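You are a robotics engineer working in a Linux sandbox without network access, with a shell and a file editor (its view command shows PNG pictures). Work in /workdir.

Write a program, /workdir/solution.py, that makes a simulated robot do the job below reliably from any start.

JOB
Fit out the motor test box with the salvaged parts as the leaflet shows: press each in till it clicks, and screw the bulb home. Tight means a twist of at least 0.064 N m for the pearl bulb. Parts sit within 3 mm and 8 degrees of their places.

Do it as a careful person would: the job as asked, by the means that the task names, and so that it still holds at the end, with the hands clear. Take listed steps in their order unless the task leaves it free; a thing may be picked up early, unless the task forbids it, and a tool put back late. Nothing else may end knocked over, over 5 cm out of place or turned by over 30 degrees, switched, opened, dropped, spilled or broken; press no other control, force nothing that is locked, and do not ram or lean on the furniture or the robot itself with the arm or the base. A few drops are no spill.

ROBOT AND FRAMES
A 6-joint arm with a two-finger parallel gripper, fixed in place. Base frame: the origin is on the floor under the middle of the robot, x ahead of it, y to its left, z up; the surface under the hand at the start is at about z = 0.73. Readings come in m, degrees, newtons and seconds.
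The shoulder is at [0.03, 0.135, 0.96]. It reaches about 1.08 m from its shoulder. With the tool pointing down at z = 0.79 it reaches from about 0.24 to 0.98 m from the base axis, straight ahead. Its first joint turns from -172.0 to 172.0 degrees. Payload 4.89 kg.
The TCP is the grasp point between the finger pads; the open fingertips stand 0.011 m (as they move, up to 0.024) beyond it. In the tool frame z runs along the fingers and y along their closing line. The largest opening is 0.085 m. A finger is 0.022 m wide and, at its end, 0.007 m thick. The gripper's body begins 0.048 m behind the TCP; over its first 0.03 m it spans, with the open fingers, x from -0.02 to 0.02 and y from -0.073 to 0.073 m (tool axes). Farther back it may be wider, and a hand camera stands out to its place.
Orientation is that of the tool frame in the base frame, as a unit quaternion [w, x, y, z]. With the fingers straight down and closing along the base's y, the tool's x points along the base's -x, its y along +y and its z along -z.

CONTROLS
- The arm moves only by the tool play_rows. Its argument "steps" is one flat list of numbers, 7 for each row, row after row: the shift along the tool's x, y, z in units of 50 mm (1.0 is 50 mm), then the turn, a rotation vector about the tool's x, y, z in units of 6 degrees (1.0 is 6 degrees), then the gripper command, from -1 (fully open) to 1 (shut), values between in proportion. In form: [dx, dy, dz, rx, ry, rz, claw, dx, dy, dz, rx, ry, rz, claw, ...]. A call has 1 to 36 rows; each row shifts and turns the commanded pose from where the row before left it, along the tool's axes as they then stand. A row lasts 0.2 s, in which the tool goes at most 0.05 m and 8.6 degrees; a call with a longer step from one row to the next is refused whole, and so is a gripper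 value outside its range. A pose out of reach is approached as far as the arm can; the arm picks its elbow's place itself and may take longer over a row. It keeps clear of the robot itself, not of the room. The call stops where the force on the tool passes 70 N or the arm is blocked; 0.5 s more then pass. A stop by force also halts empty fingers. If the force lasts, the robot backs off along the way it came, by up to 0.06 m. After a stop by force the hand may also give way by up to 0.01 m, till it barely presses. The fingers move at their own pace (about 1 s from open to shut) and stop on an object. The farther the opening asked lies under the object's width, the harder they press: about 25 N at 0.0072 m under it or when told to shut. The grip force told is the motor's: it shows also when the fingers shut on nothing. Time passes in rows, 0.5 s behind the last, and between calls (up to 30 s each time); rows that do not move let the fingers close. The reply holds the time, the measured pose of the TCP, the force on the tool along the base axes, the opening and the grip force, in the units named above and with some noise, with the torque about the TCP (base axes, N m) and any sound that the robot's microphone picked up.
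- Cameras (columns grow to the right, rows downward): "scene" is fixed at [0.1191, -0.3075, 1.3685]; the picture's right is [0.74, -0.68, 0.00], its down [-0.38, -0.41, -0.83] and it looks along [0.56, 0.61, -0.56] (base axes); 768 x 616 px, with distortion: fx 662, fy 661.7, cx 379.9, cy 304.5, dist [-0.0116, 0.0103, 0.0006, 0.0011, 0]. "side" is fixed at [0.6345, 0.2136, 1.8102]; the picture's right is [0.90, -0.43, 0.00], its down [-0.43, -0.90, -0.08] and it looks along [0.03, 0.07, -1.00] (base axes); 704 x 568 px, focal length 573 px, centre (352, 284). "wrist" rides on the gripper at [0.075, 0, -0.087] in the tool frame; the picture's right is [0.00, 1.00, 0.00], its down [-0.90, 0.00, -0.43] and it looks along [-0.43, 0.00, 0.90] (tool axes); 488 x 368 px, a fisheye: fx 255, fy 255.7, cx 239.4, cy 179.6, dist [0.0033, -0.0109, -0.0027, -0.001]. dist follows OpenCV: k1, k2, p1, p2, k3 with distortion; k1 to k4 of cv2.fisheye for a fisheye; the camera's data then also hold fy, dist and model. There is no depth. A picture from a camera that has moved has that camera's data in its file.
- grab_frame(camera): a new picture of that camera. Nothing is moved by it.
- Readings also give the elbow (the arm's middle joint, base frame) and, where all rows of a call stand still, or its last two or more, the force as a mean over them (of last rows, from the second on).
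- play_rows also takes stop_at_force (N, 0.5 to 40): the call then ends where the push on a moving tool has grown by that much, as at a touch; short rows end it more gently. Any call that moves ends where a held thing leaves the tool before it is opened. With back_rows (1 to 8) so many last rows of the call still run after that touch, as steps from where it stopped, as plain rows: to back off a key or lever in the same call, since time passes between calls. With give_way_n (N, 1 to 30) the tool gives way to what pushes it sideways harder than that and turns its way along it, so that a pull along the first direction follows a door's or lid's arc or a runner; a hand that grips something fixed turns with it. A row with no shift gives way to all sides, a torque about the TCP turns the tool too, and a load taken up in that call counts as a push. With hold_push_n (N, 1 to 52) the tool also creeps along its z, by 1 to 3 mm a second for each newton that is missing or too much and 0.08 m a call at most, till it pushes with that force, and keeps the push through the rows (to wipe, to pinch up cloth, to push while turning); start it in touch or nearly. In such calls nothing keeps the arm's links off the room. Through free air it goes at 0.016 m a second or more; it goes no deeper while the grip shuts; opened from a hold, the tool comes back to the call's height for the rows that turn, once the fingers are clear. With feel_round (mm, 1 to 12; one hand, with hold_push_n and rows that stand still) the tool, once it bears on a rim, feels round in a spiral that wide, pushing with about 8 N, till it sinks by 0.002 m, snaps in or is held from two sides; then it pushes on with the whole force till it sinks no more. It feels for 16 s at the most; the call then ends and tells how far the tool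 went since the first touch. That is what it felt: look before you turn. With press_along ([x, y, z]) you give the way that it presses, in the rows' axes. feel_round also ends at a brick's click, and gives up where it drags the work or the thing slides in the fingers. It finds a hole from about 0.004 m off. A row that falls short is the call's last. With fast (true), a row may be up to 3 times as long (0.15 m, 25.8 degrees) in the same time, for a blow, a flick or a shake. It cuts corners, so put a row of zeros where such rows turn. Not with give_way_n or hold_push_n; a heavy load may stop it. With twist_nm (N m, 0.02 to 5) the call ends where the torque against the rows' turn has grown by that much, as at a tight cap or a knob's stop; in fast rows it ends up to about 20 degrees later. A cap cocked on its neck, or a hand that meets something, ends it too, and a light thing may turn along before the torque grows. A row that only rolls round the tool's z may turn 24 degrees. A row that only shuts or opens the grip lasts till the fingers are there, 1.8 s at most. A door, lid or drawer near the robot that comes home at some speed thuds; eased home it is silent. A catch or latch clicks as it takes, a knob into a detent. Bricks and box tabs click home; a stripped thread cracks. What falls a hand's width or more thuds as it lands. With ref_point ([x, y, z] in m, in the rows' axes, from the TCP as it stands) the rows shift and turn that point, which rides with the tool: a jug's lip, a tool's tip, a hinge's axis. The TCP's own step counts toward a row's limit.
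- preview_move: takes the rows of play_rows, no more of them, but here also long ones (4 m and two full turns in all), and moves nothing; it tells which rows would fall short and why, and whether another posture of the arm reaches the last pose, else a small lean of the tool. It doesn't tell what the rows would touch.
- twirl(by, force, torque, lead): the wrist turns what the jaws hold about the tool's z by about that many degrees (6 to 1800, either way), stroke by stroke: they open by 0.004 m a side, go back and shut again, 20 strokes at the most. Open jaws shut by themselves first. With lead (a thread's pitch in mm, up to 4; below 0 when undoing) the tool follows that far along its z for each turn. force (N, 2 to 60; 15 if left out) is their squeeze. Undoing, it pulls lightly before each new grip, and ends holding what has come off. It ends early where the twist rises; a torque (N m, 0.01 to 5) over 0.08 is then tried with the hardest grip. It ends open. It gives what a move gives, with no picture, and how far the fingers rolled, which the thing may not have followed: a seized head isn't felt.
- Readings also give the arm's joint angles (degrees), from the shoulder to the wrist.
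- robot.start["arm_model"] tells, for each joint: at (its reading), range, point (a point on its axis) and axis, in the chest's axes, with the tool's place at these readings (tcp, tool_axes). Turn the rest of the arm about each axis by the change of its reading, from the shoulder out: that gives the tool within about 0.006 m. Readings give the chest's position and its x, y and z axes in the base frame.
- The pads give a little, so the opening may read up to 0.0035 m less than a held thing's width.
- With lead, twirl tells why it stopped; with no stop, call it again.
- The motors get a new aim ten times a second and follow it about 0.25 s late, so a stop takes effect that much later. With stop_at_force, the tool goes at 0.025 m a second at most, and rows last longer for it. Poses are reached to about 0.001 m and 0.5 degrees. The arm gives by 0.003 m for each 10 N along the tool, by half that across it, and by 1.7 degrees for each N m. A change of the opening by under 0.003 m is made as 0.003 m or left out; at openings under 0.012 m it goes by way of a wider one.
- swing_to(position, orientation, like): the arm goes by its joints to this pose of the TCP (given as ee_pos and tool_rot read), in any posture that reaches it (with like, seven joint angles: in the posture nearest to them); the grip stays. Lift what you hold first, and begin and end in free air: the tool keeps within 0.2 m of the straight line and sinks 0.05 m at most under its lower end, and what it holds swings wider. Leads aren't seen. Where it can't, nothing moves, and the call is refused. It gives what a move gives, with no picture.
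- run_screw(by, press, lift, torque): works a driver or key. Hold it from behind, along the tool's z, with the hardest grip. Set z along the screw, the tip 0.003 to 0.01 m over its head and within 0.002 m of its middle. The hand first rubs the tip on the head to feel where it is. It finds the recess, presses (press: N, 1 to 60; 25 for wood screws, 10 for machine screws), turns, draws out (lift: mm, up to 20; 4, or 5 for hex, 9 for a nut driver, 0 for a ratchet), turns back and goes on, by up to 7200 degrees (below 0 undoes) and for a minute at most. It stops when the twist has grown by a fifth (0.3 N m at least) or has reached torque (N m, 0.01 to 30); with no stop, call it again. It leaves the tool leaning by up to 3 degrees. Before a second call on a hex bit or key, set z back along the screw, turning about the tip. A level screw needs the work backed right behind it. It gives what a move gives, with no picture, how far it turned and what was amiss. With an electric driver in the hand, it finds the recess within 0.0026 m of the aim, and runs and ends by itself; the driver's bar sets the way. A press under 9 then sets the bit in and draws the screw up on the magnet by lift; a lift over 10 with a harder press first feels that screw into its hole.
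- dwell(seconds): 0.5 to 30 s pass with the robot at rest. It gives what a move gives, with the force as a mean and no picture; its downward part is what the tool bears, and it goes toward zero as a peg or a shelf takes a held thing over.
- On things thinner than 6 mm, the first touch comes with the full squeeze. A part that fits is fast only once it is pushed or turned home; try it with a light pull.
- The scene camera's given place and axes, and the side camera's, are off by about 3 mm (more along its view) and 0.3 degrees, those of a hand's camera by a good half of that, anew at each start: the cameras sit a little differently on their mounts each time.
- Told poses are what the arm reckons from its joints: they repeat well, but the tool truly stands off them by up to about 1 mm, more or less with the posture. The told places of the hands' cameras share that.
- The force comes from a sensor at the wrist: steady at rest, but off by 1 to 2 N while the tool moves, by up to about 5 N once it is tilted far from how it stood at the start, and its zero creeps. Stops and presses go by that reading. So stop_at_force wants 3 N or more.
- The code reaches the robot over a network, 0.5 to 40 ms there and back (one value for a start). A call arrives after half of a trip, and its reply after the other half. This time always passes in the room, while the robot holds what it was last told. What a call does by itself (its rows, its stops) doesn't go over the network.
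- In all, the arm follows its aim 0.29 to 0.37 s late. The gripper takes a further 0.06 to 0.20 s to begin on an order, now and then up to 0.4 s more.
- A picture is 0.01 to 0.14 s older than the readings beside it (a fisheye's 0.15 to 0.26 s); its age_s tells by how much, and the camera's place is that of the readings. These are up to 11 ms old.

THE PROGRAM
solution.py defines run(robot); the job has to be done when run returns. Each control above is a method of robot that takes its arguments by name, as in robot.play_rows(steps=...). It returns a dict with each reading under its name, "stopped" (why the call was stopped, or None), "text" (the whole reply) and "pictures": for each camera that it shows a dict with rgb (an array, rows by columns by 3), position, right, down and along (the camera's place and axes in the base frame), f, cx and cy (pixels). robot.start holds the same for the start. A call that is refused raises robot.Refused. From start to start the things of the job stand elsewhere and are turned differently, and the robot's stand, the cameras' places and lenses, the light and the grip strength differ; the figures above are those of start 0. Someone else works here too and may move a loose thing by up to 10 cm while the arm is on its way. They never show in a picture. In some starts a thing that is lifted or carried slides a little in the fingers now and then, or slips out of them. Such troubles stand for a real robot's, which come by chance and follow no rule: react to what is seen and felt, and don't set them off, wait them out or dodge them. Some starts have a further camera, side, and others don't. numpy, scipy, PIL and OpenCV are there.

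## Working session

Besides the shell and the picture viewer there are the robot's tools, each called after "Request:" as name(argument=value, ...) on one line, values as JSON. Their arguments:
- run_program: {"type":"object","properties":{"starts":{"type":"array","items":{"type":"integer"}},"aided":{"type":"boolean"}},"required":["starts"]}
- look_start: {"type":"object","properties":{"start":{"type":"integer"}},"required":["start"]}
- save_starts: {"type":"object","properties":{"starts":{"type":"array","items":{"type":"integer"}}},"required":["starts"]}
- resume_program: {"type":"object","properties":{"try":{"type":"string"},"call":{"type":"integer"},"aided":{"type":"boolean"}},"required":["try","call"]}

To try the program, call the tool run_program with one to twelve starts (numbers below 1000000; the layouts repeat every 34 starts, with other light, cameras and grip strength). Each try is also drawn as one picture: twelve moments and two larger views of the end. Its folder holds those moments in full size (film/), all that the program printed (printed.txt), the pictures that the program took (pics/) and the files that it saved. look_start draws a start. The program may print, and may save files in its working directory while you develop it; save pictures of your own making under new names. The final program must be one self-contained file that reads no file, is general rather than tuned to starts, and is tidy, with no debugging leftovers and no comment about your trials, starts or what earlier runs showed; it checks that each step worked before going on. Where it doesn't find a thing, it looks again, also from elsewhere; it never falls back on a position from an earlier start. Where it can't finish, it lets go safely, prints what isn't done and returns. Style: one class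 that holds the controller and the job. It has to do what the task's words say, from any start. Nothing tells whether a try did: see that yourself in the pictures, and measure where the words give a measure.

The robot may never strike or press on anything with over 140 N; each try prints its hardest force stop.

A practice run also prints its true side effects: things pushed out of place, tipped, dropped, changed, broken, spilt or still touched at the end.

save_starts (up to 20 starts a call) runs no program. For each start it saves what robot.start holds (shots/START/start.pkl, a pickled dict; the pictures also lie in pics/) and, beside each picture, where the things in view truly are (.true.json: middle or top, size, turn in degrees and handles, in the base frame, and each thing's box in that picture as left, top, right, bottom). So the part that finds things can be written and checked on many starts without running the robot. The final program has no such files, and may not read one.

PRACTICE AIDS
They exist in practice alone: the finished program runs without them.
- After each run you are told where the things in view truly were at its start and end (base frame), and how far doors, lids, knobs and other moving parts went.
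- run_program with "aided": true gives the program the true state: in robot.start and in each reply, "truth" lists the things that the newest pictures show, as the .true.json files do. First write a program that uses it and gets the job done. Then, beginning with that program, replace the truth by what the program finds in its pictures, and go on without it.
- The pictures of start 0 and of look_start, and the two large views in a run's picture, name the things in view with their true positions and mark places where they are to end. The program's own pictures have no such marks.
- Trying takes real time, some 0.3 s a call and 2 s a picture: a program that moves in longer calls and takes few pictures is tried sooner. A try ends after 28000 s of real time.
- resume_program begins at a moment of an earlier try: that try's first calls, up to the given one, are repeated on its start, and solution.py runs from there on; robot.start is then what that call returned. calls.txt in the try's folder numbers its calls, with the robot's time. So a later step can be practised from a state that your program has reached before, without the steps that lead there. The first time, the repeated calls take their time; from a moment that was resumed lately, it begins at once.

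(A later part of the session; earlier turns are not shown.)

```bash
cd /workdir && cat src/40_parts.py
```

```text
# ---------------------------------------------------------------- colours

# Mean and spread of the tones log(red / green), log(green / blue) and log(green).
COLOURS = {
    "wood": ((0.37, 0.51, 4.80), (0.05, 0.05, 0.40)),
    "table": ((0.33, 0.33, 4.55), (0.04, 0.05, 0.30)),
    "case": ((0.32, 0.27, 4.20), (0.035, 0.04, 0.32)),
    "paper": ((0.16, 0.19, 5.00), (0.07, 0.06, 0.40)),
    "pale": ((0.16, 0.19, 5.00), (0.07, 0.06, 0.40)),
    "dark": ((0.28, 0.25, 3.80), (0.09, 0.10, 0.32)),
    "red": ((1.20, 0.43, 3.80), (0.16, 0.16, 0.45)),
    "green": ((-0.42, 0.70, 4.40), (0.18, 0.15, 0.45)),
    "blue": ((-0.10, -0.27, 4.20), (0.11, 0.10, 0.45)),
    "yellow": ((0.38, 1.40, 4.80), (0.08, 0.20, 0.40)),
    "brass": ((0.42, 0.85, 4.40), (0.10, 0.15, 0.55)),
}
WOOD, TABLE, CASE, PAPER, PALE, DARK = range(6)


def tones_of(rgb):
    return np.log(np.maximum(rgb, 0) + np.float32(8)) @ np.float32([[1, 0, 0], [-1, 1, 1], [0, -1, 0]])


def colours_met(solids, origin, rays):
    """Depth and number of the colour of what each ray meets."""
    depth, index = cast(solids, origin, rays)
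    return depth, np.array([list(COLOURS).index(solid.colour) for solid in solids] + [TABLE])[index]


def white_balance(view, solids):
    """How the tones of board and table differ in this picture from their usual ones."""
    depth, met = colours_met(solids, view.pose[:3, 3], fisheye_rays(view.lens)[::6, ::6] @ view.pose[:3, :3].T)
    plain = (met < CASE) & (depth < 0.5) & (view.clear[::6, ::6] > 0)
    if plain.sum() < 100:
        return np.zeros(3, np.float32)
    usual = np.float32([COLOURS["wood"][0], COLOURS["table"][0]])[met[plain]]
    return np.median(tones_of(view.rgb[::6, ::6][plain]) - usual, 0)


def evidence_of(tones, expected, colours, bridge):
    """For each colour: how much better, from -1 to 1, it explains each pixel than what is expected there.

    Print and stripes up to the given number of pixels wide are bridged.
    """
    unlike = np.stack([length((tones - np.float32(mean)) / np.float32(spread)) for mean, spread in COLOURS.values()])
    usual = np.take_along_axis(unlike, expected[None], 0)[0]
    unlike[TABLE] += 3 * (expected == WOOD)
    unlike[[CASE, PAPER]] += 3
    maps = {}
    for colour in colours:
        own = list(COLOURS).index(colour)
        other = np.minimum(usual, np.delete(unlike, own, 0).min(0) + 0.7)
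        lead = (other - unlike[own]) / 1.5
        if own == DARK:  # The box's top is as dark as a black part, but browner.
            grey = np.minimum((0.665 - tones[..., 0] - 0.1 * tones[..., 2]) / 0.04, (4.9 - tones[..., 2]) / 0.2)
            lead = np.select([expected == CASE, expected == PALE], [grey, np.maximum(grey, lead)], lead)
        kernel = cv2.getStructuringElement(cv2.MORPH_ELLIPSE, (1 if colour == "brass" else bridge,) * 2)
        maps[colour] = cv2.morphologyEx(np.clip(lead, -1, 1), cv2.MORPH_CLOSE, kernel)
    return maps


# ---------------------------------------------------------------- finding the parts

SURE_FIT, GOOD_FIT, HELD_FIT, POOR_FIT = 0.48, 0.38, 0.27, 0.18
SURE_LEAD = 5
VOTE_STEP = 0.007
PATCH_STEP, PATCH_SIZE = 0.0005, 220
CUBE_TURNS = frame(turn=Rotation.create_group("O").as_rotvec(degrees=True))


def colour_votes(views, board, solids):
    """Points that fill the space over the table, and for each colour how well the views agree on it there."""
    axes = [np.arange(*span, VOTE_STEP) for span in ((-0.44, 0.37), (-0.56, 0.58), (0.006, 0.11))]
    points = carry(board, lattice(*axes)).reshape(len(axes[0]), -1, 3)
    colours = {kind.colour for kind in KINDS.values()}
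    votes, count = dict.fromkeys(colours, 0), 1.5
    for view in views:
        eye = view.pose[:3, 3]
        depth, met = colours_met(solids, eye, fisheye_rays(view.lens)[::2, ::2] @ view.pose[:3, :3].T)
        maps = evidence_of(tones_of(blur(view.rgb, 1)[::2, ::2]) - view.balance, met, colours, 5)
        pixels, far = project(view.lens, view.pose, points) / 2, length(points - eye)
        weight = ((sample(np.minimum(depth, 0.6) * view.clear[::2, ::2], pixels, cv2.INTER_NEAREST) > far)
                  * np.minimum(0.25 / far, 1) ** 2)
        count = count + weight
        for colour in colours:
            alike = grow((met == list(COLOURS).index(colour)) | (met == PAPER) & (colour in ("pale", "dark")), 2)
            votes[colour] = votes[colour] + weight * sample(np.minimum(maps[colour], ~alike), pixels)
    shape = [len(axis) for axis in axes]
    free = np.abs(gaps(points, solids, 0.07) - 0.034) < 0.031
    return points.reshape(*shape, 3), {colour: np.maximum(free * vote / count, 0).reshape(shape)
                                       for colour, vote in votes.items()}


def blobs(points, votes, size):
    """Middles of the strongest clusters of votes."""
    votes, found = votes.copy(), []
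    for _ in range(6):
        smooth = uniform_filter(votes, 3) - 2 * uniform_filter(votes, (17, 17, 3))
        if smooth.max() < 0.02:
            break
        middle = points[np.unravel_index(smooth.argmax(), smooth.shape)]
        some = votes > 0
        for _ in range(4):
            middle = np.average(points[some], 0, votes[some] * (length(points[some] - middle) < size) + 1e-12)
        found.append((middle, smooth.max()))
        votes[some] *= length(points[some] - middle) > size * 1.1
    return found


def cut_patch(view, middle, solids, colours):
    """The picture round a point as a camera aimed straight at that point would show it."""
    eye = view.pose[:3, 3]
    along = unit(middle - eye)
    right = unit(np.cross(view.pose[:3, 1], along))
    pose = frame(eye)
    pose[:3, :3] = np.column_stack([right, np.cross(along, right), along])
    steps = (np.arange(PATCH_SIZE) - (PATCH_SIZE - 1) / 2) * PATCH_STEP
    plane = middle + steps[:, None] * right + steps[:, None, None] * pose[:3, 1]
    pixels = project(view.lens, view.pose, plane)
    rgb = sample(view.rgb.astype(np.float32), pixels, cv2.INTER_CUBIC)
    depth, met = (array.repeat(2, 0).repeat(2, 1) for array in
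                  colours_met(solids, eye, unit(plane[::2, ::2] + plane[1::2, 1::2] - 2 * eye)))
    depth = np.minimum(depth, 2) * (sample(view.clear, pixels) > 0.99)
    return SimpleNamespace(pose=pose, into=inverse(pose), far=length(middle - eye), rgb=blur(rgb, 0.7),
                           depth=cv2.erode(depth.astype(np.float32), np.ones((5, 5))), clear=depth > 0,
                           evidence={colour: values * (depth > 0) for colour, values in
                                     evidence_of(tones_of(blur(rgb, 1)) - view.balance, met, colours, 13).items()})


def patch_pixels(patch, points):
    """Pixels of points that are given in the patch's own frame."""
    return points[..., :2] / points[..., 2:] * (patch.far / PATCH_STEP) + (PATCH_SIZE - 1) / 2


@lru_cache(maxsize=None)
def rounded_points(half, form, rounding):
    around, up = np.radians(lattice(np.arange(7.5, 360, 15), np.arange(-82.5, 90, 15))).T
    ways = np.column_stack([np.cos(around) * np.cos(up), np.sin(around) * np.cos(up), np.sin(up)])
    core = np.sign(ways) if form == "box" else np.column_stack([unit(ways[:, :2]), np.sign(ways[:, 2])])
    return core * (np.array(half) - rounding) + ways * rounding


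def hull_points(solid):
    """Points whose convex hull is the solid with its rounded edges."""
    return carry(solid.pose, rounded_points(tuple(solid.half), solid.form, solid.rounding))


def all_turns(kind):
    """Orientations about twenty degrees apart; those that look the same are left out."""
    spins = about("z", [0] if kind.round else np.arange(0, 180, 22.5))
    return np.vstack([about("z", around) @ about("y", tilt) @ spins for tilt in np.arange(0, 181, 22.5)
                      for around in np.linspace(0, 360, int(17 * np.sin(np.radians(tilt))) + 1, endpoint=False)])


def rough_poses(kind, patches, middle, count):
    """The best different poses by the overlap of the body's outline with its colour."""
    turns = all_turns(kind) @ frame(-kind.middle)
    shifts = lattice(*[np.arange(-3, 4) * 0.003] * 3)
    cell = 5
    cells = lattice(*[np.arange(PATCH_SIZE // cell) * cell] * 2)[:, ::-1]
    total = 0
    for patch in patches:
        shapes = np.zeros((len(turns), PATCH_SIZE // cell, PATCH_SIZE // cell), np.uint8)
        for solid in kind.body:
            points = hull_points(solid._replace(half=solid.half - 0.001))[::5]
            pixels = patch_pixels(patch, carry(patch.into @ frame(middle) @ turns, points))
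            for shape, cloud in zip(shapes, np.int32(pixels * 16 / cell)):
                cv2.fillConvexPoly(shape, cv2.convexHull(cloud), 1, shift=4)
        evidence = np.maximum(patch.evidence[kind.colour], -1.0 * (patch.depth > patch.far - 0.01))
        moved = sample(blur(evidence, 2), cells + (shifts @ patch.pose[:3, :2] / PATCH_STEP)[:, None])
        total = total + np.float32(shapes.reshape(len(turns), -1)) @ moved.T
    scores, poses = total.max(1), frame(middle + shifts[total.argmax(1)]) @ turns
    alike, apart = (CUBE_TURNS, 20) if kind.label else (about("z", [0, 180]), 40)
    chosen = []
    while len(chosen) < count and np.isfinite(scores.max()):
        chosen.append(poses[scores.argmax()])
        scores[angle_between(poses[:, None], chosen[-1] @ alike).min(1) < apart] = -np.inf
    return chosen


def outline(patch, solids, spacing):
    """Visible points on the solids' outlines, in the patch's frame, their outward normals in the picture,
    the numbers of their solids and whether a solid of the same colour lies behind them."""
    solids, rows = placed(patch.into, solids), []
    for number, solid in enumerate(solids):
        points = hull_points(solid)
        pixels = patch_pixels(patch, points)
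        ring = cv2.convexHull(np.float32(pixels), returnPoints=False)[:, 0]
        ring = np.append(ring, ring[0])
        sides = np.diff(pixels[ring], axis=0)
        run = np.append(0, np.cumsum(length(sides)))
        places = np.arange(0.5, run[-1], spacing / PATCH_STEP)
        side = np.searchsorted(run, places) - 1
        share = ((places - run[side]) / (run[side + 1] - run[side]))[:, None]
        rows.append((points[ring[side]] * (1 - share) + points[ring[side + 1]] * share,
                     unit(sides[side])[:, ::-1] * (1, -1), np.full(len(side), number)))
    points, normals, numbers = map(np.concatenate, zip(*rows))
    shown, inner = np.ones(len(points), bool), np.zeros(len(points), bool)
    for number, solid in enumerate(solids if len(solids) > 1 else []):
        depth = np.where(numbers == number, np.inf, ray_depth(solid, np.zeros(3), unit(points)))
        shown &= depth > length(points)
        inner |= np.isfinite(depth) & np.array([other.colour == solid.colour for other in solids])[numbers]
    return points[shown], normals[shown], numbers[shown], inner[shown]


def find_outline(patch, solids, reach):
    """Search the picture across the outline: its points and normals, how far off it was found and how surely."""
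    points, normals, numbers, inner = outline(patch, solids, 0.0015)
    steps = np.arange(-round(reach / PATCH_STEP) - 2, round(reach / PATCH_STEP) + 3)
    lines = patch_pixels(patch, points)[:, None] + steps[:, None] * normals[:, None]
    seen = sample(patch.depth, lines, cv2.INTER_NEAREST) > length(points)[:, None] - 0.006
    evidence = np.zeros(seen.shape)
    for number in np.unique(numbers):
        evidence[numbers == number] = sample(patch.evidence[solids[number].colour], lines[numbers == number])
    evidence = np.maximum(evidence, -1.0 * seen) * ~inner[:, None]
    rgb = sample(patch.rgb, lines)
    change = length(rgb[:, 2:] - rgb[:, :-2]) / (rgb.mean((1, 2))[:, None] + 20) * patch.far / 0.12
    fit = (0.5 * (np.cumsum(evidence, 1) - evidence / 2)[:, 1:-1]
           + np.log1p((change * (seen[:, 2:] & seen[:, :-2]) / 0.08) ** 2) - 1.5 * (steps[1:-1] / steps[-2]) ** 2)
    place, top = peaks(fit)
    chance = np.exp(fit - fit.max(1)[:, None])
    spread = (chance * (np.arange(fit.shape[1]) - place[:, None]) ** 2).sum(1) / chance.sum(1)
    contrast = np.minimum(change[np.arange(len(fit)), np.int32(place + 0.5)] / 0.15, 1)
    seen = seen[:, len(steps) // 2]
    sure = (top >= fit.max(1)) * seen * contrast ** 2 / (1 + spread / (2 + reach / MM))
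    return points, normals, (place + steps[1]) * PATCH_STEP, sure, seen


def refine(kind, solids, pose, patches, reaches, tether=np.zeros((6, 6))):
    """Move the pose, against the tether's pull, until the solids' outlines lie on the edges in the pictures.

    Each picture may be a little off by itself. Returns the pose, these offsets and the share of the outline found.
    """
    offsets = np.zeros((len(patches), 2))
    moved = np.zeros(6 + offsets.size)
    stiffness = block_diag(tether, 25 * np.eye(offsets.size))
    damping = np.diag([0.3] * 3 + [0.02] * 3 + [0] * offsets.size)
    for reach in reaches:
        middle = middle_of(kind, pose)
        rows, errors, weights, count = [], [], [], 0
        for number, patch in enumerate(patches):
            seen_at = shifted(pose, patch.pose[:3, :2] @ offsets[number])
            points, normals, error, sure, seen = find_outline(patch, placed(seen_at, solids), reach * MM)
            way = np.column_stack([normals, -(normals * points[:, :2]).sum(1) / points[:, 2]])
            way = way * (patch.far / points[:, 2:]) @ patch.pose[:3, :3].T
            row = np.zeros((len(way), 6 + offsets.size))
            row[:, :3], row[:, 3:6] = way, np.radians(np.cross(carry(patch.pose, points) - middle, way)) / MM
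            row[:, 6 + 2 * number:8 + 2 * number] = normals
            rows.append(row)
            errors.append(error / MM)
            weights.append(sure * min(0.15 / patch.far, 1) ** 2)
            count += seen.sum() * min(0.15 / patch.far, 1) ** 2
        rows, errors, weights = map(np.concatenate, (rows, errors, weights))
        step = np.zeros(len(moved))
        for scale in (0.6, 0.35, 0.25):
            robust = weights / (1 + ((errors - rows @ step) / (scale * reach)) ** 2)
            step = np.linalg.solve(rows.T @ (rows * robust[:, None]) + stiffness + damping,
                                   rows.T @ (robust * errors) - stiffness @ moved)
        pose = frame(middle + step[:3] * MM, step[3:6]) @ shifted(pose, -middle)
        moved = moved + step
        offsets = moved[6:].reshape(-1, 2) * MM
    found = (weights * np.exp(-((errors - rows @ step) / 0.6) ** 2)).sum()
    return SimpleNamespace(pose=pose, offsets=offsets, found=found, quality=found / (count + 10))


def detail_support(patch, kind, pose):
    """How much the picture speaks for, or against, the pins and marks that the pose would show."""
    solids = placed(pose, kind.body + kind.pins + kind.marks)
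    points, normals, numbers, inner = outline(patch, solids, 0.001)
    pixels = patch_pixels(patch, points)
    seen = (numbers >= len(kind.body)) & (sample(patch.depth, pixels[None], cv2.INTER_NEAREST)[0] > length(points) - 0.003)
    if not seen.any():
        return 0.0
    pixels, normals, numbers, inner = pixels[seen], normals[seen], numbers[seen], inner[seen]
    tangents = normals[:, ::-1] * (1, -1)
    rgb = sample(patch.rgb, pixels + np.stack([normals, -normals, tangents, -tangents]))
    across, along = length(rgb[::2] - rgb[1::2]) / (rgb.mean((0, 2)) + 20) * patch.far / 0.12
    edge = (across ** 2 - along ** 2) / (across ** 2 + along ** 2 + 0.2 ** 2)
    colour = np.zeros(len(pixels))
    for number in np.unique(numbers):
        inside, outside = sample(patch.evidence[solids[number].colour], pixels + np.stack([-1.5 * normals, 2.5 * normals]))
        colour += (inside - outside) * (numbers == number)
    return (edge + (0.3 * colour - 0.35) * ~inner).sum() * min(0.15 / patch.far, 1) ** 2


@lru_cache(maxsize=None)
def label_picture(rating):
    """The print on a relay, as it reads from the robot's side of the box."""
    picture = np.zeros((48, 48), np.float32)
    for word, (left, right), (top, bottom) in (("RELAY", (4, 44), (9, 19)), (rating, (4, 25), (27, 42)),
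                                               ("A", (30, 44), (27, 42))):
        sheet = cv2.putText(np.zeros((100, 300), np.uint8), word, (20, 80), cv2.FONT_HERSHEY_SIMPLEX, 2, 255, 8)
        x, y, wide, high = cv2.boundingRect(sheet)
        picture[top:bottom, left:right] = cv2.resize(sheet[y:y + high, x:x + wide], (right - left, bottom - top),
                                                     interpolation=cv2.INTER_AREA)
    return blur(picture, 1.3)


def label_support(patch, kind, pose):
    """How much the picture speaks for, or against, the label that the pose would show."""
    rating, half = kind.label
    steps = -(np.arange(48) - 23.5) * half / 20
    points = carry(patch.into @ pose, lattice(steps, steps, [kind.points[:, 2].max()])).reshape(48, 48, 3)
    facing = -unit(points[24, 24]) @ (patch.into @ pose)[:3, 2]
    pixels = patch_pixels(patch, points)
    seen = sample(patch.depth, pixels, cv2.INTER_NEAREST) > length(points) - 0.003
    if facing < 0.25 or seen.mean() < 0.4:
        return 0.0
    shade = np.log(sample(patch.rgb, pixels)[seen].mean(1) + 8)
    match = np.cov(shade, label_picture(rating)[seen])
    match = match[0, 1] / np.sqrt((match[0, 0] + 0.05 ** 2) * match[1, 1])
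    return (match - 0.3) * seen.mean() * min(facing * 0.25 / patch.far, 1)


def tilt_of(pose):
    return np.degrees(np.arccos(np.clip(pose[..., 2, 2], -1, 1)))


def difference(kind, poses, pose):
    """Angle between orientations, not counting turns that leave the part as it was."""
    if kind.screws:
        return tilt_of(inverse(pose) @ poses)
    return np.min([angle_between(poses, pose @ about("z", spin)) for spin in (0, 0 if kind.label else 180)], 0)


def unrest(kind, pose, solids):
    """How far a part in this pose would hover over, or sink into, the things round it."""
    points = carry(pose, kind.points)
    whole = [solid for solid in solids if solid.half.max() > 0.03]
    gap = gaps(points, solids)
    sunk = min(gaps(points, whole).min(), gap[kind.points[:, 2] > (0.025 if kind.screws else 0.0119)].min())
    return max(gap.min() - 0.002, 0) + max(-sunk - 0.002, 0)


def patches_round(kind, views, middle, solids, most=6):
    """Patches of the pictures that show a place best, and from the most different sides."""
    points = middle + lattice(*[(-0.008, 0.008)] * 3)
    eyes = np.array([view.pose[:3, 3] for view in views])
    shown = [sample(view.clear, project(view.lens, view.pose, points)[None]).mean() for view in views]
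    far = length(eyes - middle)
    worth = shown * share_in_sight(points, eyes, solids) * np.minimum(0.15 / far, 1) ** 2 * (far > 0.08)
    patches = []
    while len(patches) < most and worth.max() > 0.03:
        best = worth.argmax()
        patches.append(cut_patch(views[best], middle, solids, kind.colours))
        worth *= np.minimum(0.3 + length(unit(eyes - middle) - unit(eyes[best] - middle)), 1)
        worth[best] = 0
    return patches


def twins(kind, pose):
    """The poses in which the body has nearly the same outline."""
    if kind.label:
        turns = CUBE_TURNS
    elif kind.screws:
        turns = frame(turn=-turn_of(pose)) @ all_turns(kind)
    else:
        turns = about("x", [0, 180][:3 - len(kind.body)])
    return pose @ kind.body[0].pose @ turns @ inverse(kind.body[0].pose)


def merit(kind, fit, pose, patches):
    """How well a fitted pose, or a twin of it, explains the pictures."""
    total = fit.found
    for patch, offset in zip(patches, fit.offsets):
        seen_at = shifted(pose, patch.pose[:3, :2] @ offset)
        total += detail_support(patch, kind, seen_at) + (100 * label_support(patch, kind, seen_at) if kind.label else 0)
    return total


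def locate(kind, views, middle, solids, guess, tries):
    """A part's pose near a place, the quality of the fit and its lead over the next best pose; or None."""
    patches = patches_round(kind, views, middle, solids)
    if len(patches) < 2:
        return None
    fits = []
    for pose in ([] if guess is None else [guess]) + rough_poses(kind, patches[:4], middle, tries):
        fits.append(refine(kind, kind.body, pose, patches, (5, 4, 3, 2, 2, 1.5)))
        best = max(fits, key=lambda fit: fit.found)
        if len(fits) >= 5 and best.quality > SURE_FIT:
            break
    poses = np.vstack([twins(kind, best.pose), [best.pose]])
    misfit = np.array([unrest(kind, pose, solids) for pose in poses])
    fits = [refine(kind, kind.body, pose, patches, (2.5, 2, 1.5, 1.5)) for pose in poses[misfit < misfit.min() + 0.004]]
    spins = about("z", np.arange(0, 180, 5) if kind.round and not kind.screws else [0])
    choices = [(fit, pose) for fit in fits for pose in fit.pose @ spins]
    poses = np.array([pose for _, pose in choices])
    merits = (np.array([merit(kind, fit, pose, patches) for fit, pose in choices])
              - np.repeat([10 * unrest(kind, fit.pose, solids) / MM for fit in fits], len(spins)))
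    best = refine(kind, kind.bulk, poses[merits.argmax()], patches, (1.5, 1, 1))
    if tilt_of(best.pose) < (10 if kind.screws else 3):
        middle = middle_of(kind, best.pose)
        best.pose = frame(middle, np.degrees(np.cross(best.pose[:3, 2], UP))) @ shifted(best.pose, -middle)
    rivals = np.where(difference(kind, poses, best.pose) > 14, merits, merits.max() - 100)
    best.lead, best.rival = merits.max() - rivals.max(), poses[rivals.argmax()]
    return best


def survey(names, views, board, solids, false_places):
    """Find as many of the named parts as the views show beside the known solids: (name, fit) for each."""
    points, votes = colour_votes(views, board, solids)
    found = []
    for name in sorted(names, key=lambda name: (KINDS[name].colour in ("pale", "dark"), -KINDS[name].middle[2])):
        kind, fits = KINDS[name], []
        for middle, _ in blobs(points, votes[kind.colour], 0.028):
            fresh = all(length(middle - place) > 0.012 for place in false_places)
            if fresh and (fit := locate(kind, views, middle, solids, None, 15)):
                fit.quality -= 30 * max(unrest(kind, fit.pose, solids) - 0.001, 0)
                fits.append(fit)
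                if fit.quality > GOOD_FIT:
                    break
        best = max(fits, key=lambda fit: fit.quality, default=None)
        if best and best.quality > POOR_FIT:
            found.append((name, best))
            solids = solids + placed(best.pose, kind.body)
            votes[kind.colour] *= gaps(points, solids[-len(kind.body):]) > 0.007
    return found


def apart_by(kind, pose, other):
    return length(carry(pose, kind.points) - carry(other, kind.points)).mean()


def glance(kind, view, pose, solids):
    """Fit a part near the pose where it should lie, in one picture."""
    patch = cut_patch(view, middle_of(kind, pose), solids, kind.colours)
    fit = refine(kind, kind.bulk, pose, [patch], (5, 4, 3, 2, 1.5, 1.5), np.diag([3, 3, 3, 1, 1, 1]))
    fit.shift = apart_by(kind, fit.pose, pose)
    return fit


def glance_in_hand(kind, view, pose, opening, solids):
    """Fit a held part in one picture; it can have slid between the pads, most easily downwards."""
    middle, closing = middle_of(kind, pose), view.tool[:3, 1]
    view = SimpleNamespace(**dict(vars(view), clear=np.ones_like(view.clear)))
    patch = cut_patch(view, middle, solids + placed(view.tool, hand_solids(round(opening / MM))[:12]), kind.colours)
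    sliding = np.diag([0.15, 0.15, 0.03]) + 30 * np.outer(closing, closing)
    tether = block_diag(sliding, 3 * np.eye(3) - 2.3 * np.outer(closing, closing))
    across = unit(np.cross(closing, middle - view.pose[:3, 3]))
    way = np.linalg.solve(sliding, across)
    fits = [refine(kind, kind.bulk + kind.marks, shifted(pose, way * slide / (way @ across)), [patch],
                   (3, 2, 1.5, 1.5, 1, 1), tether) for slide in np.arange(-2, 3) * 0.0035]
    for fit in fits:
        fit.shift = apart_by(kind, fit.pose, pose)
    return max(fits, key=lambda fit: fit.found - fit.shift / MM)
```

```bash
cd /workdir && cat src/50_paths.py src/60_grasps.py
```

```text
# ---------------------------------------------------------------- paths and viewpoints

ROW_SHIFT, ROW_TURN = 0.045, 8.0
ARM_RADIUS = 0.066
CORNERS = {form: skin(Solid(frame(), np.ones(3), form), 2) for form in ("box", "rod", "ball")}


def corners_of(solids):
    return np.vstack([carry(solid.pose, CORNERS[solid.form] * solid.half) for solid in solids])


def clearance(tools, opening, solids, load=None, limit=0.03):
    """Least gap between the solids and the hand, the arm or the load's points, for each tool pose."""
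    fingers, rest = hand_points(round(opening / MM))
    fine = fingers if load is None else np.vstack([fingers, load])
    balls = arm_pose(arm_joints(tools))[1]
    return np.min([gaps(carry(tools, fine), solids, limit).min(1),
                   gaps(carry(inverse(tools), corners_of(solids)), hand_solids(round(opening / MM)), limit).min(1),
                   gaps(carry(tools, rest), solids, limit + 0.002).min(1) - 0.002,
                   gaps(balls, solids, limit + ARM_RADIUS).min(1) - ARM_RADIUS], 0)


def straight(start, goal, shift=ROW_SHIFT):
    """Evenly spaced poses on the straight line to the goal."""
    way, turn = goal[:3, 3] - start[:3, 3], turn_of(inverse(start) @ goal)
    count = int(max(length(way) / shift, length(turn) / ROW_TURN)) + 1
    shares = np.arange(1, count + 1)[:, None] / count
    return frame(shares * way) @ start @ frame(turn=shares * turn)


def by_joints(start, goal, pace=1.0):
    """Poses to the goal with all joints turning evenly, spaced by a share of the longest row."""
    first, last = arm_joints(start), arm_joints(goal)
    shares = np.linspace(0, 1, 41)
    dense = arm_pose(first + shares[:, None] * (last - first))[0]
    rows = np.maximum(length(np.diff(dense[:, :3, 3], axis=0)) / ROW_SHIFT,
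                      angle_between(dense[:-1], dense[1:]) / ROW_TURN)
    progress = np.r_[0, np.cumsum(rows + 1e-9)] / pace
    shares = np.interp(np.linspace(0, progress[-1], int(progress[-1]) + 2)[1:], progress, shares)
    return arm_pose(first + shares[:, None] * (last - first))[0]


def travel_time(start, goals):
    turns = np.degrees(np.abs(arm_joints(goals)[..., 5] - arm_joints(start)[..., 5]))
    return 0.2 * np.maximum(length(goals[..., :3, 3] - start[..., :3, 3]) / ROW_SHIFT,
                            np.maximum(angle_between(start, goals), turns - 30) / ROW_TURN)


def raised(tool, height, inward=0.0):
    """The pose lifted to a height and drawn towards the robot, as far as the reach demands."""
    tool = shifted(tool, UP * max(height - tool[2, 3], 0))
    home = unit((SHOULDER - tool[:3, 3]) * (1, 1, 0))
    choices = shifted(tool, np.outer(inward + np.arange(0, 0.2, 0.005), home))
    return choices[(arm_joints(choices)[:, 2] > np.radians(12)).argmax()]


def route(start, goal, opening, solids, load):
    """Stations of the lowest roomy way to the goal, or else of the freest one; None if all are blocked."""
    room = min(0.016, clearance(np.array([start, goal]), opening, solids, load).min() - 0.002)
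    base = min(start[2, 3], goal[2, 3])
    best, best_gap = None, min(room, 0.004)
    for back, inward, rise in product((0, 0.05), (0, 0.1), (0, 0.03, 0.06, 0.09, 0.12, 0.16, 0.22)):
        first, last = start @ frame(-back * UP), goal @ frame(-back * UP)
        stations = [start]
        for pose in (first, raised(first, base + rise), raised(first, base + rise, inward),
                     raised(last, base + rise, inward), raised(last, base + rise), last, goal):
            if not np.allclose(pose, stations[-1], atol=1e-5):
                stations.append(pose)
        way = np.vstack([[start]] + [by_joints(*leg, 0.4) for leg in zip(stations, stations[1:])])
        gap = clearance(way, opening, solids, load).min()
        if gap > room:
            return stations[1:]
        if gap > best_gap:
            best, best_gap = stations[1:], gap
    return best


def viewpoints(target):
    """Tool poses from which the hand camera has the target in the open part of its picture."""
    turns = (about("z", np.arange(0, 360, 22.5))[:, None] @ about("y", [-42, -32, -18, 0, 15]) @ DOWN)
    rays = unit(np.array([(0, -0.35, 1), (0, 0, 1), (0, 0.25, 1), (0.45, -0.15, 1), (-0.45, -0.15, 1)]))
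    spots = carry(CAMERA_MOUNT, np.vstack([rays * far for far in (0.12, 0.15, 0.19, 0.25)]))
    return (frame(target) @ turns.reshape(-1, 1, 4, 4) @ frame(-spots)).reshape(-1, 4, 4)


def share_in_sight(points, eyes, solids):
    """Share of the points that is in sight from each of the eyes."""
    return np.mean([cast(solids, point, unit(eyes - point))[0] > length(eyes - point) for point in points], 0)


# ---------------------------------------------------------------- grasps

HOVER = 0.04
LEAST_GAP = 0.001
FINGER_PLAY = 0.006
MOST_LEAN = 70


def rounded_skin(solid, spacing):
    """Points spread over a solid's surface, with its edges rounded off."""
    points = skin(solid._replace(pose=frame()), spacing)
    core = np.clip(points, solid.rounding - solid.half, solid.half - solid.rounding)
    if solid.form != "box":
        core[:, :2] = unit(points[:, :2]) * np.minimum(length(points[:, :2]), solid.half[0] - solid.rounding)[:, None]
    return carry(solid.pose, core + unit(points - core) * solid.rounding)


def pad_contacts(points, tips):
    """For pads that come along y with their tips at the given (x, z): the y at which each one stops, and
    the middle and the radius of the patch that it touches."""
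    points = points[points[:, 1] > points[:, 1].max() - 0.0045]
    aside, beyond = np.abs(points[:, 0] - tips[:, :1]), points[:, 2] - tips[:, 1:]
    stop = np.where((aside < PAD_WIDTH / 2 + 0.002) & (beyond < 0.002), points[:, 1], 0).max(1)
    touch = ((aside < PAD_WIDTH / 2 - 0.001) & (beyond < -0.001) & (beyond > -PAD_LENGTH)
             & (points[:, 1] > stop[:, None] - 0.0003))
    count = touch.sum(1) + 1e-9
    middle = touch @ points / count[:, None]
    spread = np.sqrt(np.abs(touch @ length(points) ** 2 / count - length(middle) ** 2))
    return stop, middle, spread * (count > 5)


@lru_cache(maxsize=2)
def grasps_of(name):
    """All ways to hold a part: the tool in the part's frame, the width, and how good each is for carrying
    and for pressing the part in."""
    kind, rows = KINDS[name], []
    surface = np.vstack([rounded_skin(solid, 0.0013) for solid in kind.bulk])
    tips = lattice(np.arange(-15, 16, 2.5), np.arange(-6, 23, 2)) * MM
    sides = [(frame(), about("z", np.arange(0, 360, 15 if kind.round else 180)))]
    if not kind.round:
        sides.append((about("z", 90), about("z", [0, 180])))
    if not kind.screws:
        sides += [(about("x", way), about("z", [0])) for way in (-90, 90)]
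    for (side, copies), lean in product(sides, np.arange(-180, 180, 7.5)):
        centred = frame(kind.middle) @ side @ DOWN @ about("y", lean)
        points = carry(inverse(centred), surface)
        (left, left_at, left_spread), (right, right_at, right_spread) = (
            pad_contacts(points * (1, way, 1), tips) for way in (1, -1))
        width, spread = left + right, np.minimum(left_spread, right_spread)
        contact = (left_at + right_at * (1, -1, 1)) / 2
        held_at = carry(centred, contact)
        shallow = np.maximum(1 - (tips[:, 1] - contact[:, 2]) / 0.006, 0)
        carrying = (np.tanh(spread / 0.005) - 8 * length(contact[:, ::2] - tips + (0, 0.012)) - 0.7 * shallow
                    - 8 * length(held_at - kind.middle) - 0.3 * abs(centred[2, 1]))
        pressing = carrying + 50 * spread - 50 * length(held_at[:, :2]) - 8 * held_at[:, 2]
        tools = centred @ frame(np.column_stack([tips[:, 0], (left - right) / 2, tips[:, 1] - tip_reach(width)]))
        good = ((spread > 0.002) & (length((left_at - right_at)[:, ::2]) < 0.002)
                & (tips[:, 1] - points[:, 2].min() < 0.05))
        rows += [(copy @ tools[good], width[good], carrying[good], pressing[good]) for copy in copies]
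    tools, width, carrying, pressing = map(np.concatenate, zip(*rows))
    return SimpleNamespace(tools=np.float32(tools), width=np.round(width, 3), carrying=carrying, pressing=pressing)


def above(tools, height):
    """The poses moved upwards, but at right angles to the closing line, so that the fingers slide off a part."""
    closing = tools[..., :3, 1]
    return shifted(tools, height * unit(UP - closing * closing[..., 2:]))


def tightness(gap):
    return np.where(gap > LEAST_GAP, 0.8 * np.exp(-np.abs(gap) / 0.0015), np.inf)


def station(name, pose, solids, role="table", among=True):
    """A pose of a part, with a first and hopeful rating of each grasp there."""
    grasps = grasps_of(name)
    lean = np.degrees(np.arccos(np.clip(-grasps.tools[:, :3, 2] @ pose[2, :3], -1, 1)))
    gap, stretch = np.zeros((2, len(lean)))
    some = np.flatnonzero(among & (lean < MOST_LEAN) & (np.abs(grasps.tools[:, :3, 1] @ pose[2, :3]) < 0.75))
    tools = pose @ grasps.tools[some]
    stretch[some] = np.maximum(1 - np.degrees(arm_joints(tools)[:, 2]) / 32, 0)
    gap[some] = reachable(tools) * 0.008
    for pieces, margin in ((slice(0, 2), 0), (slice(-3, None), 0.003)):
        for width in np.unique(grasps.width[gap > LEAST_GAP]):
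            some = (gap > LEAST_GAP) & (grasps.width == width)
            corners = corners_of(hand_solids(round(width / MM))[pieces])
            gap[some] = np.minimum(gap[some], gaps(carry(pose @ grasps.tools[some], corners), solids, 0.012).min(1) - margin)
    cost = 0.1 * lean / 45 + 0.1 * (lean / 45) ** 3 + 0.6 * stretch
    return SimpleNamespace(name=name, pose=pose, solids=solids, role=role, cost=np.float32(cost),
                           ease=np.float32(-cost - tightness(gap)), checked=gap <= LEAST_GAP)


def check_grasps(place, numbers):
    """Rate some grasps at a station in full: hand and arm, shut and open, and on the way in and out."""
    grasps = grasps_of(place.name)
    numbers = numbers[~place.checked[numbers]]
    place.checked[numbers] = True
    for width in np.unique(grasps.width[numbers]):
        for play, height in ((FINGER_PLAY, 0), (0, 0), (FINGER_PLAY, 0.015), (FINGER_PLAY, HOVER)):
            some = numbers[(grasps.width[numbers] == width) & np.isfinite(place.ease[numbers])]
            if len(some):
                tools = above(place.pose @ grasps.tools[some], height)
                gap = clearance(tools, width + play, place.solids, limit=0.008) * reachable(tools)
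                place.ease[some] = np.minimum(place.ease[some], -place.cost[some] - tightness(gap))


def transfer(source, target):
    """The best grasp that takes a part from one station to another, or None."""
    grasps = grasps_of(source.name)
    while True:
        worth = (grasps.pressing if target.role == "socket" else grasps.carrying) + source.ease + target.ease
        best = worth.argmax()
        if not np.isfinite(worth[best]):
            return None
        if source.checked[best] and target.checked[best]:
            return SimpleNamespace(worth=worth[best], grasp=grasps.tools[best], width=grasps.width[best],
                                   source=source, target=target)
        numbers = np.flatnonzero(np.isfinite(worth) & ~(source.checked & target.checked))
        numbers = numbers[np.argsort(-worth[numbers])[:40]]
        check_grasps(source, numbers)
        check_grasps(target, numbers[np.isfinite(source.ease[numbers])])


def best_transfer(source, targets):
    return max(filter(None, (transfer(source, target) for target in targets)),
               key=lambda move: move.worth, default=None)


def socket_poses(name):
    """The poses of a part that is home in each of its sockets; for the bulb, where its thread begins."""
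    if KINDS[name].screws:
        return [frame(np.array([*LAMP_SOCKET, LAMP_SOCKET_TOP - 14]) * MM)]
    return [frame((x * MM, y * MM, SOCKET_TOP * MM - PIN_LENGTH)) for kind, x, y, _ in SOCKETS if kind == name]


def holder_poses(name):
    """The poses of a part that stands in each of its holders on the board."""
    foot = 12 if KINDS[name].screws else 14
    return [frame(np.array([x, y, foot]) * MM, (0, 0, turn)) for kind, x, y, _, _, turn in HOLDERS if kind == name]


def resting_poses(kind, step=60):
    """The ways in which a part rests firmly on a flat top."""
    if kind.round:
        turns = about("x", 90 - 14 * kind.screws) @ about("z", [0] if kind.screws else np.arange(0, 360, step))
    elif kind.label:
        turns = np.vstack([[frame()], about("x", 90) @ about("z", [0, 90, 180, 270])])
    else:
        side, end = (98, 103) if len(kind.body) > 1 else (90, 90)
        turns = np.vstack([about("x", [-side, side]), about("y", [-end, end])])
    poses = turns @ frame(-kind.middle)
    return shifted(poses, -np.outer(carry(poses, kind.points)[..., 2].min(1), UP))


def free_spots(board, solids):
    """A few roomy places on the table round the board."""
    spots = carry(board, np.vstack([lattice([-0.225], np.arange(-0.36, 0.37, 0.06), [0]),
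                                  lattice(np.arange(-0.14, 0.1, 0.06), [0.4], [0])]))
    room = gaps(spots + 0.02 * UP, [solid for solid in solids if solid.half.max() < 0.3], 0.14)
    worth = np.where(room > 0.05, room - 0.4 * np.abs(length(spots - SHOULDER) - 0.66), -np.inf)
    chosen = []
    while len(chosen) < 3 and np.isfinite(worth.max()):
        chosen.append(spots[worth.argmax()])
        worth[length(spots - chosen[-1]) < 0.15] = -np.inf
    return chosen


def table_moves(source, board):
    """Moves that lay a part down on the table, where it is easier to take."""
    rests = resting_poses(KINDS[source.name])
    rests = rests[np.argsort(-rests[:, 2, :3] @ source.pose[2, :3])]
    for spot, rest, spin in product(free_spots(board, source.solids), rests, (180, 135, 225, 90, 270, 45, 315, 0)):
        heading = np.degrees(np.arctan2(spot[1], spot[0]) - np.arctan2(rest[1, 2], rest[0, 2]))
        pose = frame(spot, (0, 0, heading + spin)) @ rest
        yield from filter(None, [transfer(source, station(source.name, pose, source.solids, among=np.isfinite(source.ease)))])


def source_station(name, pose, solids):
    """The station at which a part can be taken, if need be by fingers that turn it a little as they shut; or None."""
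    middle = middle_of(KINDS[name], pose)
    axes = np.vstack([pose[:3, :3].T, -pose[:3, :3].T])
    for turn in np.vstack([(0, 0, 0), 13 * axes, 26 * axes]):
        source = station(name, frame(middle, turn) @ shifted(pose, -middle), solids)
        if transfer(source, source):
            return source
    return None


def nudges(kind, pose, way, solids):
    """Strokes of the shut fingertips that move a part one way: a push up to where its middle is, a drag on its top."""
    points, middle = carry(pose, kind.points), middle_of(kind, pose)
    top = points[length((points - middle)[:, :2]) < PAD_WIDTH / 2, 2].max() - middle[2]
    leans = frame(turn=[(0, 0, 0), (20, 0, 0), (-20, 0, 0), (0, 20, 0), (0, -20, 0)])
    spins = about("z", np.degrees(np.arctan2(way[1], way[0])) + np.arange(0, 360, 90))
    tools = (spins[:, None] @ leans @ DOWN @ frame(-tip_reach(0) * UP)).reshape(-1, 4, 4)
    behind = lattice(np.arange(0.015, 0.056, 0.004), (0, -0.0045, 0.0045), np.linspace(-0.001, top - 0.005, 4))
    for drags, places in ((False, behind), (True, np.array([(0, 0, top)]))):
        starts = (frame(middle + places @ [-way, np.cross(UP, way), UP])[:, None] @ tools).reshape(-1, 4, 4)
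        back, _, height = places.repeat(len(tools), 0).T
        strokes = np.outer(np.clip(back, 0.022, 0.034), way)
        good = drags | (np.abs(clearance(starts, 0, placed(pose, kind.bulk)) - 0.003) < 0.002)
        for share, rise in ((0, 0), (1, 0), (0.5, 0), (0, HOVER / 2)):
            if good.any():
                moved = shifted(starts[good], share * strokes[good] + rise * UP)
                good[good] = clearance(moved, 0, solids, limit=0.003) * reachable(moved) > LEAST_GAP
        if good.any():
            best = np.where(good, (height / top + starts[:, 2, 2]).round(2), np.inf).argmin()
            yield SimpleNamespace(start=starts[best], by=strokes[best], height=height[best] / top, drags=drags)


def plan_nudge(kind, pose, solids, tried):
    """The stroke that gets a part to the most room, without rolling it over an edge; or None."""
    middle, floors = middle_of(kind, pose), [solid for solid in solids if solid.half.max() > 0.05]
    ways = about("z", np.arange(0, 360, 15))[:, :3, 0]
    room = gaps(carry(pose, kind.points) + np.multiply.outer((0.006, 0.012, 0.018), ways)[:, :, None], solids)
    falls = [cast(floors, middle + 0.026 * way, -UP)[0] > cast(floors, middle, -UP)[0] + 0.003 for way in ways]
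    worth = (room.mean(2) + room.min(2).clip(max=0)).mean(0) / MM - 30 * kind.round * np.array(falls)
    strokes = []
    for number in np.argsort(-worth)[:6]:
        for stroke in nudges(kind, pose, ways[number], solids):
            repeats = sum(length(stroke.start[:3, 3] + stroke.by - tool[:3, 3]) < 0.008 for tool in tried)
            strokes.append((worth[number] - 1.5 * stroke.height ** 2 - 3 * repeats, stroke))
    return max(strokes, key=lambda rated: rated[0])[1] if strokes else None


def shun(place, tools):
    """Rate those grasps at a station lower that come near the given tool poses."""
    for tool in tools:
        grasps, grasp = grasps_of(place.name).tools, inverse(place.pose) @ tool
        apart = np.hypot(length(grasps[:, :3, 3] - grasp[:3, 3]) / 0.02, angle_between(grasps, grasp) / 25)
        place.cost += 0.35 * np.exp(-apart ** 2)
        place.ease -= 0.35 * np.exp(-apart ** 2)


def plan_move(name, pose, socket, board, solids, direct, tried):
    """The next move of a part: into its socket, or to a place from which it gets there better; or None.

    Tool poses that have been tried before are avoided where there is a choice.
    """
    kind = KINDS[name]
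    source = source_station(name, pose, solids)
    if source is None:
        return None
    spins = range(0, 360, 360 if kind.label else 45 if kind.screws else 180)
    goals = [station(name, socket @ about("z", spin), solids, "socket") for spin in spins]
    for place in (source, *goals):
        shun(place, tried)
    best = best_transfer(source, goals) if direct and np.allclose(source.pose, pose) else None
    enough, moves = -0.5, table_moves(source, board)
    while not (best and best.worth > enough) and (move := next(moves, None)):
        onward = best_transfer(station(name, move.target.pose, solids), goals)
        move.worth = min(move.worth, onward.worth) - 0.4 if onward else move.worth - 3 - tilt_of(move.target.pose) / 90
        best = move if best is None or move.worth > best.worth else best
        enough -= 0.07
    return best
```

```bash
cd /workdir && cat src/70_control.py
```

```text
# ---------------------------------------------------------------- controller and job

FEEL_FORCE, PRESS_FORCE = 8, 28
ENTERED, STANDS_ALONE = 0.0035, 0.0055
LIGHT_SQUEEZE = 0.006
THREAD_PITCH = 3.6
SNUG_TWIST, TIGHT_TWIST = 0.075, 0.15
WORK_AREA = [(0.1, 0.17), (0.1, 0.36), (-0.13, 0.33), (-0.13, 0.11), (-0.13, -0.11), (-0.13, -0.33),
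             (0.1, -0.36), (0.1, -0.17), (0.1, 0)]
OUTSKIRTS = [(0, -0.42), *((-0.27, y) for y in (-0.4, -0.25, -0.1, 0.05, 0.2, 0.35, 0.5)), (-0.1, 0.5), (0.1, 0.5)]


class BoxFitter:
    """Drives the robot and does the job. A step that does not work out raises RuntimeError."""

    def __init__(self, robot):
        self.robot = robot
        self.mount = CAMERA_MOUNT
        self.box = self.board = self.leaflet = self.held = None
        self.parts = [SimpleNamespace(name=name, kind=kind, socket=socket, pose=None, done=False, tried=[], misses=0)
                      for name, kind in KINDS.items() for socket in socket_poses(name)]
        self.views, self.hand_masks = [], {}
        self.claw = -1.0
        self.troubled = self.box_in_doubt = self.clicked = False
        self.read(robot.start)
        self.aim = self.tool

    # ------------------------------------------------------------ moving

    def read(self, reply):
        self.tool = frame(reply["ee_pos"])
        self.tool[:3, :3] = Rotation.from_quat(np.roll(reply["tool_rot"], -1)).as_matrix()
        self.opening, self.force, self.torque = reply["opening"], reply["ft_force"], reply["ft_torque"]
        self.clicked |= "snap" in str(reply.get("heard"))
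        return reply

    def is_at(self, pose, slack=1.0):
        return length(self.tool[:3, 3] - pose[:3, 3]) < 0.0013 * slack and angle_between(self.tool, pose) < slack

    def play(self, poses, **options):
        """Run the tool through the poses, a row for each; returns why it stopped early, or None."""
        for first in range(0, len(poses), 36):
            steps = []
            for pose in poses[first:first + 36]:
                step, self.aim = inverse(self.aim) @ pose, pose
                steps += [*(step[:3, 3] / 0.05).tolist(), *(turn_of(step) / 6).tolist(), self.claw]
            stopped = self.read(self.robot.play_rows(steps=steps, **options))["stopped"]
            if stopped:
                break
        drift = inverse(self.aim) @ self.tool
        share = 0.25 if self.is_at(self.aim) and not stopped else 1
        self.aim = self.aim @ frame(share * drift[:3, 3], share * turn_of(drift))
        return stopped

    def slide(self, goal, shift=0.02, **options):
        """Move in a straight line."""
        return self.play([*straight(self.aim, goal, shift), goal], **options)

    def approach(self, goal, force):
        """Move gently in a straight line, stopping at a touch; tells whether the tool got there."""
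        if not self.slide(goal, stop_at_force=force) and not self.is_at(goal, 2):
            self.slide(goal, stop_at_force=force)
        return self.is_at(goal, 2)

    def travel(self, goal):
        """Move to the goal by a way that keeps clear of everything known."""
        load = None if self.held is None else carry(self.held.grip, self.held.kind.points)
        stations = route(self.aim, goal, self.opening, self.obstacles(self.held), load)
        if stations is None:
            raise RuntimeError("there is no free way")
        poses = [self.aim]
        for station in stations:
            poses += [*by_joints(poses[-1], station), station]
        stopped = self.play(poses[1:] + [goal])
        if not stopped and not self.is_at(goal):
            stopped = self.slide(goal, stop_at_force=10)
        if self.held:
            self.check_hold()
        if stopped or not self.is_at(goal, 3):
            raise RuntimeError(f"the arm did not arrive ({stopped})")

    def set_opening(self, opening):
        self.claw = float(np.clip(1 - 2 * opening / FULL_OPENING, -1, 1))
        self.play([self.aim])

    def shape_hand(self, opening):
        """Change the opening of the empty hand, high enough for the fingers to touch nothing."""
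        if abs(opening - self.opening) < 0.001:
            return
        choices = np.array([raised(self.aim, self.aim[2, 3] + rise) for rise in np.arange(0, 0.15, 0.02)])
        room = np.min([clearance(choices, between, self.obstacles(), limit=0.01)
                       for between in np.linspace(self.opening, opening, 5)], 0)
        lowest = (room > room.max() - 0.001).argmax()
        if lowest:
            self.travel(choices[lowest])
        self.set_opening(opening)

    def obstacles(self, *apart):
        """All known solids, apart from those of the given parts."""
        solids = placed(self.board, BOARD_SOLIDS) + placed(self.box, BOX_SOLIDS) + placed(self.leaflet, LEAFLET_SOLIDS)
        for part in self.parts:
            if part.pose is not None and not any(part is other for other in apart):
                solids += placed(part.pose, part.kind.bulk)
        return solids

    # ------------------------------------------------------------ looking

    def look(self):
        """Take a picture with the hand camera and keep it."""
        picture = self.robot.grab_frame(camera="wrist")["pictures"]["wrist"]
        lens, opening = lens_of(picture), round(self.opening / MM)
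        if opening not in self.hand_masks:
            rays = fisheye_rays(lens)
            hand = cast(hand_solids(opening)[:13], self.mount[:3, 3], rays @ self.mount[:3, :3].T)[1]
            hidden = grow(hand >= 0, 2) | grow(hand >= 2, 5) | (rays[..., 2] < np.cos(0.96))
            self.hand_masks[opening] = 1 - hidden.astype(np.float32)
        view = SimpleNamespace(rgb=picture["rgb"], lens=lens, tool=self.tool,
                               pose=self.tool @ self.mount, clear=self.hand_masks[opening])
        view.balance = white_balance(view, self.obstacles(self.held))
        self.views.append(view)
        return view

    def look_from(self, tool):
        """Look from the nearest free pose above the given one or nearer to the robot."""
        choices = np.array([raised(tool, tool[2, 3] + rise, inward)
                            for inward, rise in product((0, 0.02, 0.05, 0.1), (0, 0.03, 0.06))])
        free = reachable(choices) & (clearance(choices, self.opening, self.obstacles()) > 0.025)
        if free.any():
            self.travel(choices[free.argmax()])
            self.look()

    def look_at(self, points, screens):
        """Look at points past the screens, from close by and from another side than before."""
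        target = points.mean(0)
        tools = viewpoints(target)
        tools = tools[reachable(tools)]
        eyes = (tools @ self.mount)[:, :3, 3]
        apart = np.ones(len(tools))
        for view in self.views:
            apart = np.minimum(apart, length(unit(eyes - target) - unit(view.pose[:3, 3] - target)) / 0.85)
        worth = share_in_sight(points, eyes, screens) * (0.1 + apart) * (0.15 / length(eyes - target)) ** 0.6
        order = np.argsort(-worth / (1 + 0.08 * travel_time(self.aim, tools)))
        order = order[worth[order] > 0.05]
        solids = self.obstacles() + [Solid(frame(target), np.full(3, 0.03), "ball")]
        for first in range(0, len(order), 60):
            batch = tools[order[first:first + 60]]
            free = clearance(batch, self.opening, solids) > 0.014
            if free.any():
                self.travel(batch[free.argmax()])
                self.look()
                return

    def look_at_box(self):
        self.views = []
        for yaw, lean, y, far in ((0, 0, 0, 0.3), (-80, 22, -0.06, 0.22), (0, -20, 0, 0.22), (80, 22, 0.06, 0.22)):
            spot = carry(CAMERA_MOUNT, np.array([(0, -0.1 * far, far)]))[0]
            self.look_from(self.box @ frame((-0.01, y, SOCKET_TOP * MM), (0, 0, yaw))
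                           @ about("y", lean) @ DOWN @ frame(-spot))

    def sweep(self, places):
        """Look down on the table from places over the board's frame."""
        for x, y in places:
            self.look_from(self.board @ frame((x, y, 0.2)) @ DOWN)

    def measure_box(self, mount_stiffness):
        """Take over the box's pose and the camera's mount that fit the views, if any do."""
        screens = [solid for part in self.parts if part.pose is not None for solid in placed(part.pose, part.kind.body)]
        for reach, view in product((0.02, 0.12), self.views[:3]):
            _, box = search_box(view, self.box, reach, np.arange(-300 * reach, 300 * reach + 1, 2), 0.003)
            _, box = search_box(view, box, 0.006, np.arange(-2, 2.1, 0.5), 0.0015)
            box, mount, misfit = calibrate(self.views, box, self.mount, mount_stiffness, screens)
            if misfit < 0.5 and len(self.views) > 2:
                break
        else:
            return False
        self.box, self.mount, self.hand_masks = box, mount, {}
        for view in self.views:
            view.pose = view.tool @ mount
        for part in self.parts:
            part.pose = box @ part.socket if part.done else part.pose
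        return True

    def find_box(self):
        """Find box and leaflet from afar, then measure them, and the camera's mount, from close by."""
        pictures = self.robot.start["pictures"]
        for swing in (0, -25, 50):
            if swing:
                self.slide(about("z", swing) @ self.aim, ROW_SHIFT)
                pictures = {name: self.robot.grab_frame(camera=name)["pictures"][name] for name in pictures}
            views = [fixed_view(picture) for picture in pictures.values()]
            found = [search_box(view, frame((0.55, 0.15, TABLE_HEIGHT)), 0.7, np.arange(-180, 180, 6), 0.006)
                     for view in views]
            best = np.argmax([quality for quality, _ in found])
            quality, self.box = search_box(views[best], found[best][1], 0.02, np.arange(-4, 5), 0.003)
            if quality > 0.65:
                self.board = self.box
                self.leaflet = search_leaflet(views, self.box @ frame((0.2, 0, 0)), (7, 25, 5), 0.01)
                self.look_at_box()
                if self.measure_box(1):
                    break
        else:
            raise RuntimeError("the test box was not found")
        self.board = self.box
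        self.sweep(WORK_AREA)
        self.measure_box(1)
        self.board = self.box
        for reach, step in (((6, 6, 4), 0.004), ((4, 4, 4), 0.001)):
            self.leaflet = search_leaflet(self.views, self.leaflet, reach, step)
```

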